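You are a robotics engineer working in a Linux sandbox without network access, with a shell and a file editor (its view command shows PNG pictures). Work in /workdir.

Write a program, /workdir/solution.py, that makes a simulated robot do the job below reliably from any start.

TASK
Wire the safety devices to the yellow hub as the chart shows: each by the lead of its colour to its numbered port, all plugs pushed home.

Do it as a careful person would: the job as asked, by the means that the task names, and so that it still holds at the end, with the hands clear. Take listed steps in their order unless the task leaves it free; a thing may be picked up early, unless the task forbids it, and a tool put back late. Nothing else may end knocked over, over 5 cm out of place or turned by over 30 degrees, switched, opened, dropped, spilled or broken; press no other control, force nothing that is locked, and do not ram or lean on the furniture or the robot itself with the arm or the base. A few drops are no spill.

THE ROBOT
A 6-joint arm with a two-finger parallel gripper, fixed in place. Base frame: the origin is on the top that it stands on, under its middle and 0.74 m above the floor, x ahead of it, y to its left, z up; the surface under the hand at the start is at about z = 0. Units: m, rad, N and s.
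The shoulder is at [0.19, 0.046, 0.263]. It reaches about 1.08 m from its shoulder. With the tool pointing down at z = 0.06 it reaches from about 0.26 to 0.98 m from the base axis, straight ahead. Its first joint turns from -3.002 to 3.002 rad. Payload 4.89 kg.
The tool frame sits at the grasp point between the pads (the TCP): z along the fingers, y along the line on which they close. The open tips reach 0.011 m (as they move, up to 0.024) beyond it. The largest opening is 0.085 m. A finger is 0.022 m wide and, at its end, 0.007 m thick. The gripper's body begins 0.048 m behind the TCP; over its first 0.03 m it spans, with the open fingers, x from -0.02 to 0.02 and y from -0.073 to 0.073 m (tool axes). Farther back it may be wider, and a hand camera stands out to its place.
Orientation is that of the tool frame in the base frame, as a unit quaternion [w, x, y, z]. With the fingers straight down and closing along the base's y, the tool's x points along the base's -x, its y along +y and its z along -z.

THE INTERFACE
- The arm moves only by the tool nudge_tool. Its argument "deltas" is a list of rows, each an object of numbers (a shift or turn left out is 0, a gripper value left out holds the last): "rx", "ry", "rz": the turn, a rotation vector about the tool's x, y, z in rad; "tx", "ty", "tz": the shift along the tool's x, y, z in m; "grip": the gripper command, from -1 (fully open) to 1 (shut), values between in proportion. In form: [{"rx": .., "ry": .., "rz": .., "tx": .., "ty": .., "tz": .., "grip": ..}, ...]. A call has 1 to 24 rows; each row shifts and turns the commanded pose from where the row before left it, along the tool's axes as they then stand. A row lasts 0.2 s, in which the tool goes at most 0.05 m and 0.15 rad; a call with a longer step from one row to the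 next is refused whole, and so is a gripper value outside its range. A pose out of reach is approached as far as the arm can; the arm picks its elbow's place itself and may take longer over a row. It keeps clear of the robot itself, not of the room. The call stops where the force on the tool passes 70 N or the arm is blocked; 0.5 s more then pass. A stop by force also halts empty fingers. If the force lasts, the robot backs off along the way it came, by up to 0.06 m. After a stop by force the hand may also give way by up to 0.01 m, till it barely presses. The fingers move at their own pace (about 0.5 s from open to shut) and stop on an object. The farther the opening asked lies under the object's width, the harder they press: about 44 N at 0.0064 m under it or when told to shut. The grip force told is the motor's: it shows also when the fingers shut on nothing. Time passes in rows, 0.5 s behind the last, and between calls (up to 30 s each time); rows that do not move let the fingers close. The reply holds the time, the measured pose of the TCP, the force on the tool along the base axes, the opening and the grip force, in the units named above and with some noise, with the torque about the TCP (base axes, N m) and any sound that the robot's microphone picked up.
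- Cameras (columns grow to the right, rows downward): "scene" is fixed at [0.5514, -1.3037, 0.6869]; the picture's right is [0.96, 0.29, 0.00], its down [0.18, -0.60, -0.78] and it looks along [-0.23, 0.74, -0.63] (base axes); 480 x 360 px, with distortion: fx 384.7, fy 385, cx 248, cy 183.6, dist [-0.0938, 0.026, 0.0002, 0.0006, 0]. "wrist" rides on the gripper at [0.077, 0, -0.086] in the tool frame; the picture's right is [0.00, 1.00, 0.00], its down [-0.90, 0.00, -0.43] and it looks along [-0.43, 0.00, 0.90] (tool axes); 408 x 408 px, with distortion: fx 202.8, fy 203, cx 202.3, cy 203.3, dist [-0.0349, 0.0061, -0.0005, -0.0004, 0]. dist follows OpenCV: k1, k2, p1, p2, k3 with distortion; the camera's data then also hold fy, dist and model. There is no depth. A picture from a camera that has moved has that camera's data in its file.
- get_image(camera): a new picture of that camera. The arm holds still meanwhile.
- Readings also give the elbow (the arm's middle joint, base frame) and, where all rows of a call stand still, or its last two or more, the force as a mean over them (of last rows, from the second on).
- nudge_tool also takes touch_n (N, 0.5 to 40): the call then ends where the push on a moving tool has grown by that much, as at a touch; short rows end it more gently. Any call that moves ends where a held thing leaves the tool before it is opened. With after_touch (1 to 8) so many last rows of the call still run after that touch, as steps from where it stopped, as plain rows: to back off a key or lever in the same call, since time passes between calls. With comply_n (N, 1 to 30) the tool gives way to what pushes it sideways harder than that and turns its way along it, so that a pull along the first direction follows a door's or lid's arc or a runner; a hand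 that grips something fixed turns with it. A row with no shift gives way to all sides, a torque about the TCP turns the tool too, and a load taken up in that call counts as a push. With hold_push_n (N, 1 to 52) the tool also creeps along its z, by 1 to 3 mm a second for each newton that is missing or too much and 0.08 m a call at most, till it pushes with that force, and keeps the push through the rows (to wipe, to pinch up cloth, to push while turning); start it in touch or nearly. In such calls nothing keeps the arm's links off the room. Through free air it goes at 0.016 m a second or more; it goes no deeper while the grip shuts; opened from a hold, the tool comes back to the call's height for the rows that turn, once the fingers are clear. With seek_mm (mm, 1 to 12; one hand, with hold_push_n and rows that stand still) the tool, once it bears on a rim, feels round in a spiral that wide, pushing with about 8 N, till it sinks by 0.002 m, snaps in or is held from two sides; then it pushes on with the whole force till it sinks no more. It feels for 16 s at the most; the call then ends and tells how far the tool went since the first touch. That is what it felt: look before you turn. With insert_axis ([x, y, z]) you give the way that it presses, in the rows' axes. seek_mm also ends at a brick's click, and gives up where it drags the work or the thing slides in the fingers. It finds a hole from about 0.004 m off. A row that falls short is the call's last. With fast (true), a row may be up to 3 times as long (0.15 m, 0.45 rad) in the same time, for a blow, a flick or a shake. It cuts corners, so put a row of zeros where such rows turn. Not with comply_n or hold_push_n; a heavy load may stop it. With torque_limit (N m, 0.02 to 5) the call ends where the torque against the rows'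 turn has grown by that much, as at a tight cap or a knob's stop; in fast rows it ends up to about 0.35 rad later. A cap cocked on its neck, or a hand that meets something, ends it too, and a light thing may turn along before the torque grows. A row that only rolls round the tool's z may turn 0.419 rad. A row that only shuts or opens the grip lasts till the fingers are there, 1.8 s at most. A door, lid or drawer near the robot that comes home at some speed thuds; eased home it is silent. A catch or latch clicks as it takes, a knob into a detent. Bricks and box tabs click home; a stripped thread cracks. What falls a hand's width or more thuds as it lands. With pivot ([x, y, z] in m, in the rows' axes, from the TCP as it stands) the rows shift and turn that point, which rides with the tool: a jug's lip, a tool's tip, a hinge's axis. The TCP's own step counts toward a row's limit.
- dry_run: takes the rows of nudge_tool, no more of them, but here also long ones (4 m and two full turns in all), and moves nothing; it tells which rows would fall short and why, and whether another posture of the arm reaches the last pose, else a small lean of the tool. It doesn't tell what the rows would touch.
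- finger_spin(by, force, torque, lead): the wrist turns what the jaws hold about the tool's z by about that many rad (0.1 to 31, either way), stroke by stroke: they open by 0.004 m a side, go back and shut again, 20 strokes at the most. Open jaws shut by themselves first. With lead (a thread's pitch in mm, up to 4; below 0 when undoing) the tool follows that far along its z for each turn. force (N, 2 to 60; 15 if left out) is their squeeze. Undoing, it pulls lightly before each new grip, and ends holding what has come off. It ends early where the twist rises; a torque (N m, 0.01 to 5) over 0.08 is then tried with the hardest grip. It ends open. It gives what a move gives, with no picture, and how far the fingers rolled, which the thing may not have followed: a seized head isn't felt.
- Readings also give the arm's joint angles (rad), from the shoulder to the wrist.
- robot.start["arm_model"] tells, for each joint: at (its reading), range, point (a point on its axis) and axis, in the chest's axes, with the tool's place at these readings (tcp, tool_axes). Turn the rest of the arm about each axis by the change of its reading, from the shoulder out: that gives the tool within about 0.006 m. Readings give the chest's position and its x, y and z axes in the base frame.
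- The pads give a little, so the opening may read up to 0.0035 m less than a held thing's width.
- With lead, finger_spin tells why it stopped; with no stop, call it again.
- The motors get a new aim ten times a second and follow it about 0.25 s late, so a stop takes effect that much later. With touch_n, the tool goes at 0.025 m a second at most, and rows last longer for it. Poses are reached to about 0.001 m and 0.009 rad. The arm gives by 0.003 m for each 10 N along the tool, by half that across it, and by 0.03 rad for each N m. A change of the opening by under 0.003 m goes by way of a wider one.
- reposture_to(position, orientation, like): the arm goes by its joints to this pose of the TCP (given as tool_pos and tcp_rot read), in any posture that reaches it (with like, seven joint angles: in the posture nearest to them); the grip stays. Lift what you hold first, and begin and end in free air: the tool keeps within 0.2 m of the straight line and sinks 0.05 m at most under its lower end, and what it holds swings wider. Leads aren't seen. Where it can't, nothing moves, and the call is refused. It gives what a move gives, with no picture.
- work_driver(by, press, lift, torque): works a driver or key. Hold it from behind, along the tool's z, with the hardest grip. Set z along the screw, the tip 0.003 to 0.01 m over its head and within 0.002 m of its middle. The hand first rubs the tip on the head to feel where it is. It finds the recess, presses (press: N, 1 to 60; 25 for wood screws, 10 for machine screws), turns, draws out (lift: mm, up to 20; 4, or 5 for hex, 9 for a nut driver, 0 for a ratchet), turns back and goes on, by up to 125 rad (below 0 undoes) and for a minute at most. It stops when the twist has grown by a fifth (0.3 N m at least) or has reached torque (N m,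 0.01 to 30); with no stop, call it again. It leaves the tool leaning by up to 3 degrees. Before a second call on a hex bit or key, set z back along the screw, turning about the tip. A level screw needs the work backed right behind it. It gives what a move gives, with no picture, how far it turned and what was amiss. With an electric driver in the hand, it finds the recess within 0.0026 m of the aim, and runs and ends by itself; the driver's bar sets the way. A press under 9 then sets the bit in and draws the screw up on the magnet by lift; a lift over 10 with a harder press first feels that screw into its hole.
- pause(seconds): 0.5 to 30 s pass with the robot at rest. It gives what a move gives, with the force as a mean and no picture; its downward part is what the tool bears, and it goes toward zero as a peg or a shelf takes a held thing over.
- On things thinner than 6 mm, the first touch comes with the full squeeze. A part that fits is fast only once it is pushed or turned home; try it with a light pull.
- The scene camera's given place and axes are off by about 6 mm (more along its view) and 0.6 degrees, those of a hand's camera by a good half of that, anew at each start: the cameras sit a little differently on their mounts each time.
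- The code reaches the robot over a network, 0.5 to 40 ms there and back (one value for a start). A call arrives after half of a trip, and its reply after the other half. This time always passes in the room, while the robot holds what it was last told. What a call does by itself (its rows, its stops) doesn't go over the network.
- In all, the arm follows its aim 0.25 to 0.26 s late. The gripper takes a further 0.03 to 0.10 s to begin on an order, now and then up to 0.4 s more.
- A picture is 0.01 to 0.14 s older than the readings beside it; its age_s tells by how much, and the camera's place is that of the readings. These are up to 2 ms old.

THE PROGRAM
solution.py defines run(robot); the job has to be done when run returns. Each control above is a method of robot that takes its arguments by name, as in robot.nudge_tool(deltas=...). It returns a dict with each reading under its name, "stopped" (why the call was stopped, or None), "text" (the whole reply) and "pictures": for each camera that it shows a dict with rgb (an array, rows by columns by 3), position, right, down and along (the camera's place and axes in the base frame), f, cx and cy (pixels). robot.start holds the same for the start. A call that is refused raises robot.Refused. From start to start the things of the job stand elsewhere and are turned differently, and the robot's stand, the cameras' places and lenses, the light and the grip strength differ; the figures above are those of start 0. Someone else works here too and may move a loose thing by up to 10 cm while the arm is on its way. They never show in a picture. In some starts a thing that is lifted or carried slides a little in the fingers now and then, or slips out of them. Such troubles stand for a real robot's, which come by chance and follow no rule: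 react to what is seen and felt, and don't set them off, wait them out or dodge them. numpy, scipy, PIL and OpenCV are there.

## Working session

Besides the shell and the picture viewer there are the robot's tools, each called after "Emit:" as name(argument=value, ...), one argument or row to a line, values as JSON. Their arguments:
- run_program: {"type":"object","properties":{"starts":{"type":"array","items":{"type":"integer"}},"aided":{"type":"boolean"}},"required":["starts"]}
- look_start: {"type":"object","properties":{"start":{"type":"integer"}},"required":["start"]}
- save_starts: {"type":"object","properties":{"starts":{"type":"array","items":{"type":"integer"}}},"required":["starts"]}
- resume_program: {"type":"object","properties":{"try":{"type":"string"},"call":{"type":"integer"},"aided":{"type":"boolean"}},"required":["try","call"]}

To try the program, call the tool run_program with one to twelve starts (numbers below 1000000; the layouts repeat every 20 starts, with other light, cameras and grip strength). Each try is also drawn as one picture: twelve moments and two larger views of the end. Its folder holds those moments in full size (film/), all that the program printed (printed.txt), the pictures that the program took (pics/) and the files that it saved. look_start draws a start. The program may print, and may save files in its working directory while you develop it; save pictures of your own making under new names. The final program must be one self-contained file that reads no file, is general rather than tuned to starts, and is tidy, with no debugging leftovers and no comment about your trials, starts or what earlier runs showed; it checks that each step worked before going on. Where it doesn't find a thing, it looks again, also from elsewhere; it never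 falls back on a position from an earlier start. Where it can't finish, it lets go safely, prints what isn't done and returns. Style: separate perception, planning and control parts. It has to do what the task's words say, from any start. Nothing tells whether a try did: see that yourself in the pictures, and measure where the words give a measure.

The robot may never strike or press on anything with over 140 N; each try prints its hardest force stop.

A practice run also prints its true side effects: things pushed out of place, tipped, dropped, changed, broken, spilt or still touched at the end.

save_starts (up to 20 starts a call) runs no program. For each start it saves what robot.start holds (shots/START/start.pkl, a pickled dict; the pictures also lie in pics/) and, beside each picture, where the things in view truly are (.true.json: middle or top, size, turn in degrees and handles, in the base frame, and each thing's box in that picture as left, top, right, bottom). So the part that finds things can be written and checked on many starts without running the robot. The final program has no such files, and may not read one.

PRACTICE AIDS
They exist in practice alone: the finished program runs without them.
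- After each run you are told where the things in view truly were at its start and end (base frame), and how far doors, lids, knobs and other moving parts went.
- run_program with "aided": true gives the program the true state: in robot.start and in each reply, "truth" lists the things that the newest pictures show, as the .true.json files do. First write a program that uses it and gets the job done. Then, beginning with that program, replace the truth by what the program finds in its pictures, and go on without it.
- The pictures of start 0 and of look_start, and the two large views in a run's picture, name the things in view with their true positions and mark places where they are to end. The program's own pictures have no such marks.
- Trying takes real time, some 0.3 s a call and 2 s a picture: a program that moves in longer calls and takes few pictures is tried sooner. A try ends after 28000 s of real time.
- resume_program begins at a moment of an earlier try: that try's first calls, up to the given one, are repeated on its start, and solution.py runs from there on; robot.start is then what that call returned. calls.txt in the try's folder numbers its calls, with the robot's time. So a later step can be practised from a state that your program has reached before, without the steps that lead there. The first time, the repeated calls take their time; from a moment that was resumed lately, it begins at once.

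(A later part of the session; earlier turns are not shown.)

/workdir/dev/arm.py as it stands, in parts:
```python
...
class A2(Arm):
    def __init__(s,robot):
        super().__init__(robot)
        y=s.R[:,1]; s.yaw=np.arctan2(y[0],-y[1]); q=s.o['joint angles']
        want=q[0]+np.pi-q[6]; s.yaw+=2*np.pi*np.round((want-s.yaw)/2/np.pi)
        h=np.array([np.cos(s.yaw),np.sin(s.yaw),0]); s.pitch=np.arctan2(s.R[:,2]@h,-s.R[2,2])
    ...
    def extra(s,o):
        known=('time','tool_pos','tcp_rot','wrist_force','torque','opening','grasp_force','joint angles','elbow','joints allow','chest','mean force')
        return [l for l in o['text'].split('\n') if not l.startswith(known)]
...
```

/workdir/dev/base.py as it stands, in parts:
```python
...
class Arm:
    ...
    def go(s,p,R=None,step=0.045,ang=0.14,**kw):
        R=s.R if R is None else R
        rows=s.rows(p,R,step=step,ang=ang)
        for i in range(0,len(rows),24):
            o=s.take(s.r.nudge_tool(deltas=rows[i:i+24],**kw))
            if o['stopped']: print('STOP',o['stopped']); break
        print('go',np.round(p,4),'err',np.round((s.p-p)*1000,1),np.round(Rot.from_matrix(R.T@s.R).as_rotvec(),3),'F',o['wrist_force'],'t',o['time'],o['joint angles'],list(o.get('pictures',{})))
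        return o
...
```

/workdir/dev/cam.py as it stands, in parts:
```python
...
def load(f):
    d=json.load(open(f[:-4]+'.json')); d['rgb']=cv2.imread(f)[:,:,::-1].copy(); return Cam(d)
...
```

```bash
mkdir -p /workdir/src; cd /workdir; cat > src/a_geometry.py <<'E'
"""Wire the safety devices to the yellow hub as the chart shows.

A lead lies flat, so its plugs can only be picked up crosswise, and a hand holding a plug
crosswise fits in front of the hub but not over the devices. The first plug therefore goes into
the lead's own hub port, where the hand takes a new grip from above and moves it to the device;
the second plug then goes into the port.

Parts: geometry, perception, planning, control, the job. Units: m, rad, N.
"""
import heapq
import itertools
from collections import namedtuple

import cv2
import numpy as np
from scipy.optimize import least_squares, linear_sum_assignment
from scipy.spatial.transform import Rotation

# ======================================================================================
# Geometry
# ======================================================================================

UP = np.array([0.0, 0.0, 1.0])
rad = np.radians

# Board frame: origin on the bench under the middle of the port row, x (u) towards the bench's
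# front edge, y (v) along the row towards port 6.
SOCKET_Z = 0.041
PORTS = np.array([[0.0, -0.1 + 0.04 * i, SOCKET_Z] for i in range(6)])
SOCKETS = np.array([[-0.1125, -0.17 + 0.068 * i, SOCKET_Z] for i in range(6)])
BENCH_EDGE = 0.175

# Plug, measured back from its tip.
PIN_LENGTH = 0.012
PLUG_LENGTH = 0.0565
PLUG_RADIUS = 0.0073
GRIP_POINT = 0.033

FINGER_END = 0.0235
CAMERA_MOUNT = np.array([0.077, 0.0, -0.086])


class Pose(namedtuple("Pose", "p R")):
    """A frame: its origin and its axes (as columns) in the base frame."""

    def to_base(self, local):
        return np.asarray(local) @ self.R.T + self.p

    def to_local(self, points):
        return (np.asarray(points) - self.p) @ self.R

    def shifted(self, shift):
        return Pose(self.p + shift, self.R)

    def backed(self, distance):
        return Pose(self.p - distance * self.R[:, 2], self.R)

    @property
    def yaw(self):
        return np.arctan2(self.R[1, 0], self.R[0, 0])


def unit(v):
    v = np.asarray(v, float)
    return v / np.linalg.norm(v, axis=-1, keepdims=True)


def cross(a, b):
    return np.array([a[1] * b[2] - a[2] * b[1], a[2] * b[0] - a[0] * b[2], a[0] * b[1] - a[1] * b[0]])


def turn(vector):
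    return Rotation.from_rotvec(vector).as_matrix()


def turn_between(a, b):
    """The rotation vector, in a's axes, that takes the axes a to the axes b."""
    return Rotation.from_matrix(a.T @ b).as_rotvec()


def angle_between(a, b):
    return np.arccos(np.clip(np.dot(a, b), -1, 1))


def heading(yaw):
    return np.array([np.cos(yaw), np.sin(yaw), 0.0])


def level_frame(x, y, yaw, z=0.0):
    return Pose(np.array([x, y, z]), turn(yaw * UP))


def tool_axes(yaw, pitch):
    """The camera's side faces `yaw`; `pitch` swings the fingers from straight down that way."""
    z = heading(yaw) * np.sin(pitch) - UP * np.cos(pitch)
    x = heading(yaw) * np.cos(pitch) + UP * np.sin(pitch)
    return np.column_stack([x, cross(z, x), z])


def grid(*axes):
    """All combinations of the axes' values, one to a row."""
    return np.stack(np.meshgrid(*axes, indexing="ij"), -1).reshape(-1, len(axes))


# The arm's links, and the joint ranges that are used (the shoulder never leans far back).
SHOULDER = np.array([0.06, 0.0, 0.263])
UPPER_ARM, FOREARM, WRIST_SIDE, WRIST_LINK, WRIST_TO_TCP = 0.425, 0.392, 0.134, 0.1, 0.242
JOINT_LOW = np.array([-2.9, -0.45, 0.25, -1.05, 0.25, -2.98])
JOINT_HIGH = np.array([2.9, 1.85, 2.75, 4.65, 2.9, 2.98])

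Posture = namedtuple("Posture", "joints side elbow wrist_root wrist")


def wrist_layout(p, z):
    """First joint angle, the arm plane's normal and the wrist link's direction for a tool axis."""
    offset = p - WRIST_TO_TCP * z - SHOULDER
    radius = max(np.hypot(offset[0], offset[1]), WRIST_SIDE)
    swing = np.arctan2(offset[1], offset[0]) - np.arcsin(WRIST_SIDE / radius)
    side = heading(swing + np.pi / 2)
    return swing, side, unit(cross(z, side))


def posture_for(pose):
    """The elbow-up posture that gives this tool pose, or None where there is none in range."""
    x, y, z = pose.R.T
    wrist = pose.p - WRIST_TO_TCP * z
    if np.hypot(*(wrist - SHOULDER)[:2]) < WRIST_SIDE + 0.05:
        return None
    swing, side, link = wrist_layout(pose.p, z)
    ahead, root = heading(swing), wrist - WRIST_LINK * link
    out, high = (root - SHOULDER) @ ahead, root[2] - SHOULDER[2]
    cosine = (out ** 2 + high ** 2 - UPPER_ARM ** 2 - FOREARM ** 2) / (2 * UPPER_ARM * FOREARM)
    if abs(cosine) > 1:
        return None
    bend = np.arccos(cosine)
    lean = np.arctan2(out, high) - np.arctan2(FOREARM * np.sin(bend), UPPER_ARM + FOREARM * cosine)
    joints = np.array([swing, lean, bend, lean + bend + np.arctan2(link[2], link @ ahead),
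                       angle_between(z, side), np.arctan2(link @ y, -link @ x)])
    if (joints < JOINT_LOW).any() or (joints > JOINT_HIGH).any():
        return None
    elbow = SHOULDER + UPPER_ARM * (ahead * np.sin(lean) + UP * np.cos(lean))
    return Posture(joints, side, elbow, root, wrist)


def last_joint(pose):
    link = wrist_layout(pose.p, pose.R[:, 2])[2]
    return np.arctan2(link @ pose.R[:, 1], -link @ pose.R[:, 0])


def poses_between(a, b, step, turn_step):
    """Poses after a and up to b: the TCP goes straight and the last joint turns evenly."""
    za, zb = a.R[:, 2], b.R[:, 2]
    roll_a, roll_b = last_joint(a), last_joint(b)

    def at(t):
        p, z = a.p + t * (b.p - a.p), unit(za + t * (zb - za))
        roll = roll_a + t * (roll_b - roll_a)
        link = wrist_layout(p, z)[2]
        x = -np.cos(roll) * link - np.sin(roll) * cross(z, link)
        return Pose(p, np.column_stack([x, cross(z, x), z]))

    count = max(1, int(np.ceil(np.linalg.norm(b.p - a.p) / step)))
    while True:
        poses = [a] + [at(i / count) for i in range(1, count)] + [b]
        widest = max(np.arccos(np.clip((np.sum(s.R * t.R) - 1) / 2, -1, 1))
                     for s, t in zip(poses, poses[1:]))
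        if widest <= turn_step or count > 200:
            return poses[1:]
        count = max(count + 1, int(count * min(widest / turn_step, 4)))

E
cat > dev/survey_tail.py <<'E'

import json
class Cam0:
    def __init__(s,d):
        s.p=np.array(d['position'],float); u,_,vt=np.linalg.svd(np.column_stack([d['right'],d['down'],d['along']])); s.R=u@vt
        s.K=np.array([[d['f'],0,d['cx']],[0,d.get('fy',d['f']),d['cy']],[0,0,1]]); s.d=np.array(d['dist'],float); s.rgb=d['rgb']
E
cat > src/b_perception.py <<'E'

# ======================================================================================
# Perception
# ======================================================================================

# Hue (degrees), its tolerance and the least saturation of each colour.
TINTS = {"red": (1, 13, 0.45), "orange": (24, 11, 0.5), "yellow": (47, 12, 0.5),
         "green": (122, 40, 0.3), "blue": (216, 24, 0.3), "purple": (280, 32, 0.25)}


def ramp(x, low, high):
    return np.clip((x - low) / (high - low), 0, 1)


def sample(image, pixels):
    """Bilinear values of an image at an array of pixels; zero outside of it."""
    flat = np.asarray(pixels, np.float32).reshape(-1, 2)
    padded = np.zeros((-(-len(flat) // 1024) * 1024, 2), np.float32)
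    padded[:len(flat)] = flat
    values = cv2.remap(image, padded.reshape(-1, 1024, 2), None, cv2.INTER_LINEAR)
    return values.reshape(len(padded), -1)[:len(flat)].reshape(pixels.shape[:-1] + image.shape[2:])


class View:
    """A picture with its camera."""

    def __init__(self, picture):
        self.rgb = np.asarray(picture["rgb"], np.float32) / 255
        left, _, right = np.linalg.svd(np.column_stack(
            [picture["right"], picture["down"], picture["along"]]))
        self.eye = Pose(np.array(picture["position"], float), left @ right)
        self.focal = np.array([picture["f"], picture.get("fy", picture["f"])])
        self.centre = np.array([picture["cx"], picture["cy"]])
        self.distortion = np.array(picture.get("dist", np.zeros(5)), float)
        self.hsv = cv2.cvtColor(self.rgb, cv2.COLOR_RGB2HSV)

    def project(self, points, eye=None):
        local = (eye or self.eye).to_local(points)
        depth = np.maximum(local[..., 2], 1e-3)
        x, y = np.clip(local[..., 0] / depth, -1.6, 1.6), np.clip(local[..., 1] / depth, -1.6, 1.6)
        k1, k2, p1, p2, k3 = self.distortion
        r2 = x * x + y * y
        gain = 1 + r2 * (k1 + r2 * (k2 + r2 * k3))
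        bent = np.stack([x * gain + 2 * p1 * x * y + p2 * (r2 + 2 * x * x),
                         y * gain + 2 * p2 * x * y + p1 * (r2 + 2 * y * y)], -1)
        return bent * self.focal + self.centre

    def tint(self, colour):
        """How much each pixel is of this colour, from 0 to 1."""
        hue, saturation, value = np.moveaxis(self.hsv, -1, 0)
        middle, tolerance, least = TINTS[colour]
        off = np.abs((hue - middle + 180) % 360 - 180)
        return (ramp(off, 1.25 * tolerance, 0.75 * tolerance)
                * ramp(saturation, least - 0.1, least + 0.1) * ramp(value, 0.05, 0.12))


def placed(frames, points):
    """Points given in a level frame, for many frames (x, y, yaw) at once."""
    c, s = np.cos(frames[:, 2:3]), np.sin(frames[:, 2:3])
    x = frames[:, 0:1] + c * points[:, 0] - s * points[:, 1]
    y = frames[:, 1:2] + s * points[:, 0] + c * points[:, 1]
    return np.stack([x, y, np.broadcast_to(points[:, 2], x.shape)], -1)


def climb(score, start, spread, rounds=8, count=200):
    """Cross-entropy search near `start` for the best of a vectorised score."""
    random = np.random.default_rng(0)
    best, best_score = np.asarray(start, float), -np.inf
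    root = np.diag(spread)
    for _ in range(rounds):
        trials = best + random.standard_normal((count, len(best))) @ root.T
        trials[0] = best
        scores = score(trials)
        top = np.argsort(-scores)[:count // 8]
        offsets = trials[top] - best
        root = np.linalg.cholesky(0.75 * offsets.T @ offsets / len(top) + 0.15 * root @ root.T)
        best, best_score = trials[top[0]], scores[top[0]]
    return best, best_score


# ---- The board -----------------------------------------------------------------------

HUB_TOP = grid([-0.008, 0.009, 0.026], np.linspace(-0.115, 0.115, 8), [SOCKET_Z])
HUB_SURROUND = np.vstack([grid([-0.06, 0.085], np.linspace(-0.11, 0.11, 5), [0.01]),
                          grid([-0.01, 0.03], [-0.175, 0.175], [0.01])])
DEVICE_MARKS = {"red": [[-0.155, -0.17, 0.062], [-0.155, -0.034, 0.055]],
                "green": [[-0.155, -0.102, 0.052]], "orange": [[-0.155, 0.17, 0.065]]}


def find_board(view):
    """Rough board frame from the yellow hub and the devices' colours, or None."""
    yellow = view.tint("yellow")
    marks = {colour: cv2.GaussianBlur(cv2.dilate(view.tint(colour), np.ones((3, 3))), (0, 0), 1.5)
             for colour in DEVICE_MARKS}

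    def mean(image, frames, points):
        return sample(image, view.project(placed(frames, np.array(points)))).mean(1)

    def score(frames):
        total = mean(yellow, frames, HUB_TOP) - mean(yellow, frames, HUB_SURROUND)
        return total + sum(mean(marks[c], frames, DEVICE_MARKS[c]) for c in marks) / 3

    spots = grid(np.arange(-0.9, 1.0, 0.012), np.arange(-0.9, 0.9, 0.012), [SOCKET_Z])
    spots = spots[np.linalg.norm(spots - SHOULDER, axis=1) < 0.95]
    spots = spots[sample(yellow, view.project(spots)) > 0.5]
    if not len(spots):
        return None
    frames = np.vstack([np.c_[spots[:, :2], np.full(len(spots), yaw)]
                        for yaw in rad(np.arange(-180, 180, 7.5))])
    scores = np.concatenate([score(part) for part in np.array_split(frames, 48)])
    best, quality = climb(score, frames[np.argmax(scores)], [0.006, 0.006, 0.04])
    return level_frame(*best) if quality > 1.15 else None

E
cat > tmp/t.py <<'E'
import pickle,time
exec(open('src/a_geometry.py').read()+open('src/b_perception.py').read().replace("return level_frame(*best) if","print(round(quality,2),end=' ');return level_frame(*best) if"))
for s in range(20):
    st=pickle.load(open(f'shots/{s}/start.pkl','rb')); t=time.time()
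    b=find_board(View(st['pictures']['scene']))
    print(s,b.p.round(3),np.degrees(b.yaw).round(1),b.to_local(SHOULDER).round(3),b.to_local(st['tool_pos']).round(3),st['joint angles'],round(time.time()-t,1))
E
python3 tmp/t.py
```

```text
2.0 0 [ 0.295 -0.485  0.   ] 0.5 [-0.231  0.488  0.263] [0.024 0.154 0.348] [-1.234, -0.199, 0.0, 2.0, 1.801, 1.573, -1.234] 1.3
2.0 1 [ 0.291 -0.51   0.   ] -2.9 [-0.257  0.497  0.263] [-0.01   0.147  0.307] [-1.326, -0.145, 0.0, 2.065, 1.922, 1.571, -1.325] 0.4
1.93 2 [ 0.255 -0.52   0.   ] -3.1 [-0.222  0.509  0.263] [-0.074 -0.009  0.26 ] [-1.597, 0.173, 0.0, 1.873, 2.047, 1.571, -1.595] 0.4
1.99 3 [ 0.548 -0.141  0.   ] 47.7 [-0.224  0.456  0.263] [-0.124 -0.003  0.33 ] [-0.812, -0.058, 0.0, 1.927, 1.869, 1.571, -0.812] 0.8
1.99 4 [ 0.293 -0.521  0.   ] -3.3 [-0.262  0.506  0.263] [0.211 0.295 0.306] [-0.738, 0.084, 0.0, 1.848, 1.932, 1.571, -0.738] 0.6
2.0 5 [ 0.57  -0.159  0.   ] 44.4 [-0.252  0.47   0.263] [-0.087 -0.024  0.288] [-0.731, 0.105, 0.0, 1.874, 1.979, 1.573, -0.733] 0.8
1.98 6 [ 0.566 -0.144  0.   ] 44.3 [-0.261  0.457  0.263] [-0.183 -0.01   0.28 ] [-0.918, -0.002, 0.0, 2.011, 2.009, 1.571, -0.918] 0.3
1.99 7 [ 0.557 -0.153  0.   ] 44.1 [-0.25   0.456  0.263] [-0.439  0.077  0.299] [-1.585, -0.15, 0.0, 2.093, 1.941, 1.571, -1.585] 0.2
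1.98 8 [ 0.296 -0.515  0.   ] 1.5 [-0.223  0.521  0.263] [0.168 0.284 0.275] [-0.817, -0.037, 0.0, 2.058, 2.021, 1.571, -0.815] 0.7
1.98 9 [ 0.562 -0.152  0.   ] 45.4 [-0.244  0.465  0.263] [-0.378 -0.084  0.36 ] [-1.257, 0.154, 0.0, 1.625, 1.778, 1.571, -1.257] 0.4
2.0 10 [ 0.272 -0.503  0.   ] 0.0 [-0.212  0.503  0.263] [ 0.052 -0.052  0.305] [-1.344, 0.305, 0.0, 1.581, 1.885, 1.571, -1.344] 0.6
1.98 11 [ 0.573 -0.168  0.   ] 42.8 [-0.262  0.472  0.263] [-0.13  -0.071  0.303] [-0.827, 0.178, 0.0, 1.749, 1.927, 1.571, -0.827] 0.4
2.0 12 [ 0.287 -0.51   0.   ] 0.1 [-0.226  0.511  0.263] [ 0.084 -0.005  0.26 ] [-1.251, 0.316, 0.0, 1.689, 2.005, 1.571, -1.25] 0.9
1.99 13 [0.51  0.278 0.   ] 89.6 [-0.281  0.447  0.263] [-0.078 -0.095  0.35 ] [0.117, 0.194, 0.0, 1.606, 1.799, 1.571, 0.117] 1.1
2.0 14 [ 0.555 -0.15   0.   ] 44.7 [-0.247  0.454  0.263] [-0.073  0.014  0.328] [-0.703, -0.045, 0.0, 1.922, 1.876, 1.571, -0.703] 0.7
1.99 15 [ 0.302 -0.523  0.   ] -1.5 [-0.255  0.517  0.263] [-0.312  0.002  0.321] [-1.967, 0.066, 0.0, 1.826, 1.892, 1.571, -1.965] 0.2
1.99 16 [ 0.283 -0.511  0.   ] -1.8 [-0.239  0.503  0.263] [-0.189  0.013  0.333] [-1.777, -0.002, 0.0, 1.866, 1.864, 1.571, -1.775] 0.7
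2.0 17 [ 0.582 -0.151  0.   ] 44.4 [-0.267  0.473  0.263] [-0.078  0.026  0.34 ] [-0.674, -0.026, 0.0, 1.869, 1.843, 1.571, -0.674] 0.9
1.99 18 [ 0.314 -0.51   0.   ] -1.4 [-0.266  0.504  0.263] [0.154 0.322 0.301] [-0.73, -0.063, 0.0, 2.009, 1.946, 1.571, -0.728] 1.5
1.97 19 [ 0.279 -0.544  0.   ] -2.7 [-0.244  0.533  0.263] [-0.269  0.001  0.276] [-1.918, 0.143, 0.0, 1.864, 2.005, 1.571, -1.916] 0.1
```

```bash
cd /workdir; cat > src/c_planning.py <<'E'

# ======================================================================================
# Planning
# ======================================================================================


def hand_spheres(opening):
    """The hand as spheres (x, y, z, radius) in the tool frame."""
    half = opening / 2
    end = FINGER_END - 0.0125 * (opening / 0.085) ** 3
    finger = [[x, half + y, end, 0] for x in (-0.011, 0.011) for y in (0, 0.007)]
    finger += [[x, half + 0.0035, end - back, 0.0035]
               for x in (-0.0075, 0, 0.0075) for back in (0.004, 0.012, 0.021, 0.031)]
    links = [[half + 0.011, end - 0.041, 0.008], [half + 0.022, end - 0.051, 0.008],
             [0.75 * half + 0.034, end - 0.07, 0.009], [0.3 * half + 0.053, -0.068, 0.01]]
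    finger += [[x, y, z, r] for x in (-0.007, 0.007) for y, z, r in links]
    finger += [[x, half + 0.003, end - 0.047, 0.007] for x in (-0.013, 0.013)]
    finger += [[0, 0.022, -0.066, 0.02], [-0.04, 0.009, -0.075, 0.015], [-0.04, 0.009, -0.092, 0.015]]
    body = [[0, 0, -0.1, 0.04], [0, 0, -0.13, 0.04], [0, 0, -0.17, 0.045], [0, 0, -0.21, 0.048],
            [0, 0, -0.25, 0.05], [0.082, 0, -0.095, 0.026], [0.055, 0, -0.11, 0.02]]
    return np.vstack([finger, np.array(finger) * [1, -1, 1, 1], body])


def arm_spheres(posture):
    """The links from the upper arm to the wrist as spheres in the base frame."""
    side, elbow, root, wrist = posture.side, posture.elbow, posture.wrist_root, posture.wrist
    links = [(SHOULDER + 0.138 * side, elbow + 0.138 * side, 7, 0.06),
             (elbow, elbow + 0.138 * side, 3, 0.065), (elbow, root - WRIST_SIDE * side, 10, 0.045),
             (root - (WRIST_SIDE + 0.01) * side, root, 4, 0.047), (root, wrist, 3, 0.047)]
    return np.vstack([np.c_[np.linspace(a, b, n), np.full(n, r)] for a, b, n, r in links])


def box(frame, low, high):
    low, high = np.array(low, float), np.array(high, float)
    return frame.to_base((low + high) / 2), frame.R, (high - low) / 2


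class Boxes:
    """A set of turned boxes to keep away from."""

    def __init__(self, boxes):
        self.middles, self.axes, self.halves = (np.array(part) for part in zip(*boxes))

    def gaps(self, spheres):
        """Each sphere's distance from the nearest box; negative inside."""
        local = (spheres[None, :, :3] - self.middles[:, None]) @ self.axes
        beyond = np.abs(local) - self.halves[:, None]
        distance = np.linalg.norm(np.maximum(beyond, 0), axis=2) + np.minimum(beyond.max(2), 0)
        return distance.min(0) - spheres[:, 3]


def furniture(board, chart, occupied):
    """The bench and what stands on it; `occupied` are the sockets that hold a plug."""
    boxes = [box(board, [-2, -2, -1], [2, 2, 0]),
             box(board, [-0.18, -0.205, -0.1], [0.048, 0.205, 0.008]),
             box(board, [-0.018, -0.125, -0.1], [0.036, 0.125, SOCKET_Z]),
             box(board, [-0.004, -0.142, -0.1], [0.022, 0.142, 0.013]),
             box(board, [-0.177, -0.198, -0.1], [-0.079, 0.198, SOCKET_Z]),
             box(board, [-0.177, -0.195, -0.1], [-0.131, 0.195, 0.087])]
    if chart is None:
        boxes.append(box(board, [-0.6, -0.32, -0.1], [-0.22, 0.32, 0.27]))
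    else:
        boxes.append(box(chart, [-0.205, -0.3, -0.1], [0.205, 0.145, 0.002]))
    reach = np.array([PLUG_RADIUS, PLUG_RADIUS, 0])
    boxes += [box(board, s - reach, s + reach + (PLUG_LENGTH - PIN_LENGTH) * UP) for s in occupied]
    return Boxes(boxes)


class Planner:
    """Finds ways for the arm between the obstacles."""

    def __init__(self, board, obstacles):
        self.board, self.obstacles = board, obstacles

    def clearance(self, pose, hand):
        """Least gap to an obstacle; the arm's links are held to 0.01 m more than the hand."""
        posture = posture_for(pose)
        if posture is None:
            return -1.0
        spheres = np.vstack([np.c_[pose.to_base(hand[:, :3]), hand[:, 3]],
                             arm_spheres(posture) + [0, 0, 0, 0.01]])
        return min(self.obstacles.gaps(spheres).min(), self.self_clearance(spheres[:len(hand)], posture))

    @staticmethod
    def self_clearance(hand, posture):
        """Gap between the hand and the arm's own stand, shoulder and upper arm."""
        column = np.hypot(*(hand[:, :2] - SHOULDER[:2]).T) - hand[:, 3] - 0.1
        column[hand[:, 2] > SHOULDER[2] + 0.15] = 1
        links = arm_spheres(posture)[:17]
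        apart = np.linalg.norm(hand[:, None, :3] - links[:, :3], axis=2) - hand[:, 3:] - links[:, 3]
        return min(column.min(), apart.min())

    def is_free(self, a, b, hand, margin):
        """Whether the direct way keeps the margin, or what an end that is closer has of it."""
        poses = poses_between(a, b, 0.025, 0.14)
        gap_a, gap_b = self.clearance(a, hand), self.clearance(b, hand)
        previous = posture_for(a)
        for pose in poses:
            needed = min(margin, gap_a - 0.002 + 0.3 * np.linalg.norm(pose.p - a.p),
                         gap_b - 0.002 + 0.3 * np.linalg.norm(pose.p - b.p))
            posture = posture_for(pose)
            if posture is None or self.clearance(pose, hand) < needed:
                return False
            if previous is not None and np.abs(posture.joints - previous.joints).max() > 0.6:
                return False
            previous = posture
        return True

    def way(self, start, goal, hand, margin=0.015, ceiling=0.0):
        """Poses to pass from start to goal, or None. Long legs stay above `ceiling`."""
        nodes = [start, goal]
        for end, height, pull in itertools.product((start, goal), (0.14, 0.22, 0.3, 0.38), (0, 0.1)):
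            if height > end.p[2] + 0.02:
                inward = pull * np.sign(np.hypot(*(end.p - SHOULDER)[:2]) - 0.6)
                shift = -inward * unit((end.p - SHOULDER) * [1, 1, 0]) + (height - end.p[2]) * UP
                nodes.append(end.shifted(shift))
        for v, height, yaw in itertools.product((-0.15, 0.15), (0.22, 0.34), (np.pi, np.pi / 2, -np.pi / 2)):
            nodes.append(Pose(self.board.to_base([0.08, v, height]), tool_axes(self.board.yaw + yaw, 0.1)))
        nodes = nodes[:2] + [n for n in nodes[2:] if self.clearance(n, hand) > margin]

        def effort(a, b):
            turning = angle_between(a.R[:, 2], b.R[:, 2]) + abs(last_joint(a) - last_joint(b))
            return 0.03 + np.hypot(np.linalg.norm(a.p - b.p), 0.2 * turning)

        def allowed(a, b):
            low = min(a.p[2], b.p[2]) < ceiling and np.hypot(*(a.p - b.p)[:2]) > 0.11
            return not low and self.is_free(a, b, hand, margin)

        queue, done = [(0.0, 0.0, [0])], set()
        while queue:
            _, cost, route = heapq.heappop(queue)
            last = route[-1]
            if last in done or (last and not allowed(nodes[route[-2]], nodes[last])):
                continue
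            if last == 1:
                return [nodes[i] for i in route[1:]]
            done.add(last)
            for i in set(range(len(nodes))) - done:
                total = cost + effort(nodes[last], nodes[i])
                heapq.heappush(queue, (total + (i != 1) * effort(nodes[i], goal), total, route + [i]))
        return None


def looking_at(target, distance, yaw, pitch):
    """The tool pose that shows the target in the free part of the hand camera's picture."""
    axes = tool_axes(yaw, pitch)
    return Pose(target - axes @ (distance * unit([-0.17, 0, 1]) + CAMERA_MOUNT), axes)

E
cat > src/d_control.py <<'E'

# ======================================================================================
# Control
# ======================================================================================


class Setback(Exception):
    """A step did not work out; the job looks again and goes on."""


class Arm:
    """Moves the tool by absolute poses and keeps the latest readings."""

    def __init__(self, robot):
        self.robot = robot
        self.sounds = []
        self.note(robot.start)

    def note(self, reply, commanded=None):
        """Takes in a reply. The aim that the next rows start from is only known to the robot, so
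        it is estimated from what was commanded and what is measured."""
        w, x, y, z = reply["tcp_rot"]
        self.pose = Pose(np.array(reply["tool_pos"]), Rotation.from_quat([x, y, z, w]).as_matrix())
        self.opening, self.reply = reply["opening"], reply
        self.sounds += [line for line in reply["text"].splitlines() if line.startswith("heard")]
        self.aim = self.pose
        if commanded is not None and not reply["stopped"]:
            self.aim = Pose((self.pose.p + commanded.p) / 2,
                            commanded.R @ turn(turn_between(commanded.R, self.pose.R) / 2))
        return reply

    def heard(self, sound):
        return any(sound in line for line in self.sounds)

    def send(self, poses, opening=None, **options):
        """One call through the poses, which are a row apart."""
        rows, previous = [], self.aim
        for pose in poses:
            step = np.r_[previous.to_local(pose.p), turn_between(previous.R, pose.R)]
            rows.append(dict(zip(("tx", "ty", "tz", "rx", "ry", "rz"), map(float, step))))
            previous = pose
        if opening is not None:
            rows[0]["grip"] = float(np.clip(1 - 2 * opening / 0.085, -1, 1))
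        return self.note(self.robot.nudge_tool(deltas=rows, **options), previous)

    def move(self, *goals, step=0.04, opening=None, **options):
        """Goes through the goals. Returns False where a touch ended the move."""
        poses, previous = [], self.aim
        for goal in goals:
            poses += poses_between(previous, goal, step, min(0.13, 0.04 + 3 * step))
            previous = goal
        poses.append(previous)
        for chunk in np.array_split(np.arange(len(poses)), -(-len(poses) // 24)):
            if chunk[0]:
                self.aim = poses[chunk[0] - 1]
            reply = self.send([poses[i] for i in chunk], opening, **options)
            opening = None
            if reply["stopped"]:
                if "touch_n" in options:
                    return False
                raise Setback(f"the arm was stopped: {reply['stopped']}")
            wanted = poses[chunk[-1]]
            if (np.linalg.norm(self.pose.p - wanted.p) > 0.015
                    or np.linalg.norm(turn_between(self.pose.R, wanted.R)) > 0.08):
                self.aim = self.pose
                raise Setback("the arm fell short of its goal")
        return True

    def grip(self, opening):
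        self.send([self.aim], opening)

    def picture(self, camera="wrist"):
        return View(self.robot.get_image(camera=camera)["pictures"][camera])

E
cat > dev/tail_survey.py <<'E'

import json
def run(robot):
    arm=Arm(robot)
    board=find_board(View(robot.start['pictures']['scene']))
    hand=hand_spheres(0.028)
    log=[]
    def go(pose,name):
        pl=Planner(board,furniture(board,None,[]))
        way=pl.way(arm.pose,pose,hand) if pl.clearance(pose,hand)>0.01 else None
        if way is None: print('no way',name,pl.clearance(pose,hand)); return None
        arm.move(*way)
        print(name,len(way),((arm.pose.p-pose.p)*1000).round(1),arm.reply['time'])
        o=robot.get_image(camera='wrist')
        import pickle; pickle.dump(dict(pic=o['pictures']['wrist'],truth=o.get('truth'),tool=tuple(arm.pose),name=name),open(f'{len(log):02d}_{name}.pkl','wb')); log.append(1)
        return View(o['pictures']['wrist'])
    arm.move(arm.pose.shifted(max(0,0.36-arm.pose.p[2])*UP),opening=0.028)
    back=board.yaw+np.pi
    v=go(looking_at(board.to_base([-0.09,0,0.04]),0.36,back,0.55),'over')
    b=find_board(v); print('board',board.p,board.yaw,b and (b.p,b.yaw)); board=b or board
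    back=board.yaw+np.pi
    go(looking_at(board.to_base([-0.25,0,0.11]),0.36,back,1.25),'chart')
    go(looking_at(board.to_base([-0.06,0.02,0.04]),0.24,back+0.7,0.6),'cal1')
    go(looking_at(board.to_base([-0.06,-0.02,0.04]),0.24,back-0.7,0.6),'cal2')
    go(looking_at(board.to_base([-0.05,0,0.04]),0.24,back,0.1),'cal3')
    go(looking_at(board.to_base([-0.03,-0.34,0.0]),0.34,back+0.9,0.55),'far')
    go(looking_at(board.to_base([0.02,-0.34,0.0]),0.3,back+1.5,0.55),'far2')
    go(looking_at(board.to_base([0.0,0.36,0.0]),0.34,back-0.7,0.55),'near')
    go(looking_at(board.to_base([0.03,0.36,0.0]),0.3,back,0.4),'near2')
E
cat > dev/build.sh <<'E'
cd /workdir; cat src/a_*.py src/b_*.py src/c_*.py src/d_*.py $(ls src/e_*.py 2>/dev/null) "$@" > solution.py; python3 -c "import ast;ast.parse(open('/workdir/solution.py').read())"
E
sh dev/build.sh dev/tail_survey.py
cat > dev/fake.py <<'E'
import pickle,numpy as np,sys
from scipy.spatial.transform import Rotation as Rot
class Fake:
    class Refused(Exception): pass
    def __init__(s,n):
        s.start=pickle.load(open(f'/workdir/shots/{n}/start.pkl','rb')); s.p=np.array(s.start['tool_pos']); w,x,y,z=s.start['tcp_rot']; s.R=Rot.from_quat([x,y,z,w]).as_matrix(); s.t=0; s.op=0.085
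    def nudge_tool(s,deltas,**k):
        assert len(deltas)<=24
        for r in deltas:
            t=np.array([r.get(k,0) for k in('tx','ty','tz')]); w=np.array([r.get(k,0) for k in('rx','ry','rz')])
            assert np.linalg.norm(t)<=0.05 and np.linalg.norm(w)<=0.15
            s.p=s.p+s.R@t; s.R=s.R@Rot.from_rotvec(w).as_matrix(); s.t+=0.2
        s.t+=0.5; x,y,z,w=Rot.from_matrix(s.R).as_quat()
        return dict(tool_pos=s.p,tcp_rot=[w,x,y,z],opening=s.op,text='',stopped=None,time=round(s.t,1))
    def get_image(s,camera): return dict(pictures={camera:s.start['pictures']['scene']})
E
cd tmp; cat > t.py <<'E'
import sys,time; sys.path[:0]=['/workdir','/workdir/dev']
import solution,fake
for s in (0,6,7,13,19):
    t=time.time(); solution.run(fake.Fake(s)); print(time.time()-t)
E
python3 t.py; rm -f *.pkl
```

```text
over 1 [0. 0. 0.] 2.6
board [ 0.29549775 -0.48544444  0.        ] 0.009524162945579798 (array([ 0.29549775, -0.48544444,  0.        ]), np.float64(0.009524162945579798))
chart 1 [0. 0. 0.] 4.5
cal1 1 [0. 0. 0.] 7.0
cal2 1 [0. 0. 0.] 10.1
cal3 1 [0. 0. 0.] 12.2
far 1 [0. 0. 0.] 14.7
far2 1 [0. 0. 0.] 16.4
near 1 [0. 0. 0.] 20.9
near2 1 [0. 0. 0.] 22.8
2.8910677433013916
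over 1 [0. 0. 0.] 3.6
board [ 0.56605525 -0.144405    0.        ] 0.7735495068730845 (array([ 0.56605525, -0.144405  ,  0.        ]), np.float64(0.7735495068730845))
chart 1 [0. 0. 0.] 5.5
cal1 1 [ 0. -0.  0.] 7.8
cal2 1 [0. 0. 0.] 10.9
cal3 1 [0. 0. 0.] 13.0
far 1 [0. 0. 0.] 15.5
far2 1 [0. 0. 0.] 17.2
near 1 [0. 0. 0.] 21.7
near2 1 [0. 0. 0.] 23.6
0.8945465087890625
over 1 [0. 0. 0.] 4.4
board [ 0.5572039  -0.15340702  0.        ] 0.7698738160412555 (array([ 0.5572039 , -0.15340702,  0.        ]), np.float64(0.7698738160412555))
chart 1 [0. 0. 0.] 6.3
cal1 1 [0. 0. 0.] 8.8
cal2 1 [0. 0. 0.] 11.9
cal3 1 [0. 0. 0.] 14.0
far 1 [0. 0. 0.] 16.5
far2 1 [0. 0. 0.] 18.2
near 1 [ 0. -0.  0.] 22.7
near2 1 [ 0. -0.  0.] 24.6
0.7110686302185059
over 1 [0. 0. 0.] 4.2
board [0.50950019 0.27766607 0.        ] 1.563530102818475 (array([0.50950019, 0.27766607, 0.        ]), np.float64(1.563530102818475))
chart 1 [0. 0. 0.] 6.1
cal1 1 [0. 0. 0.] 8.4
cal2 1 [0. 0. 0.] 11.5
cal3 1 [0. 0. 0.] 13.6
far 1 [0. 0. 0.] 16.1
far2 1 [0. 0. 0.] 17.8
near 1 [0. 0. 0.] 22.3
near2 1 [0. 0. 0.] 24.2
1.5111021995544434
over 1 [-0.  0.  0.] 3.8
board [ 0.27895468 -0.54416444  0.        ] -0.046607616210166646 (array([ 0.27895468, -0.54416444,  0.        ]), np.float64(-0.046607616210166646))
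chart 1 [-0.  0.  0.] 5.7
cal1 1 [-0.  0.  0.] 8.2
cal2 1 [0. 0. 0.] 11.3
cal3 1 [0. 0. 0.] 13.4
far 1 [0. 0. 0.] 15.9
far2 1 [0. 0. 0.] 17.6
near 1 [0. 0. 0.] 22.1
near2 1 [0. 0. 0.] 24.0
0.5251755714416504
```

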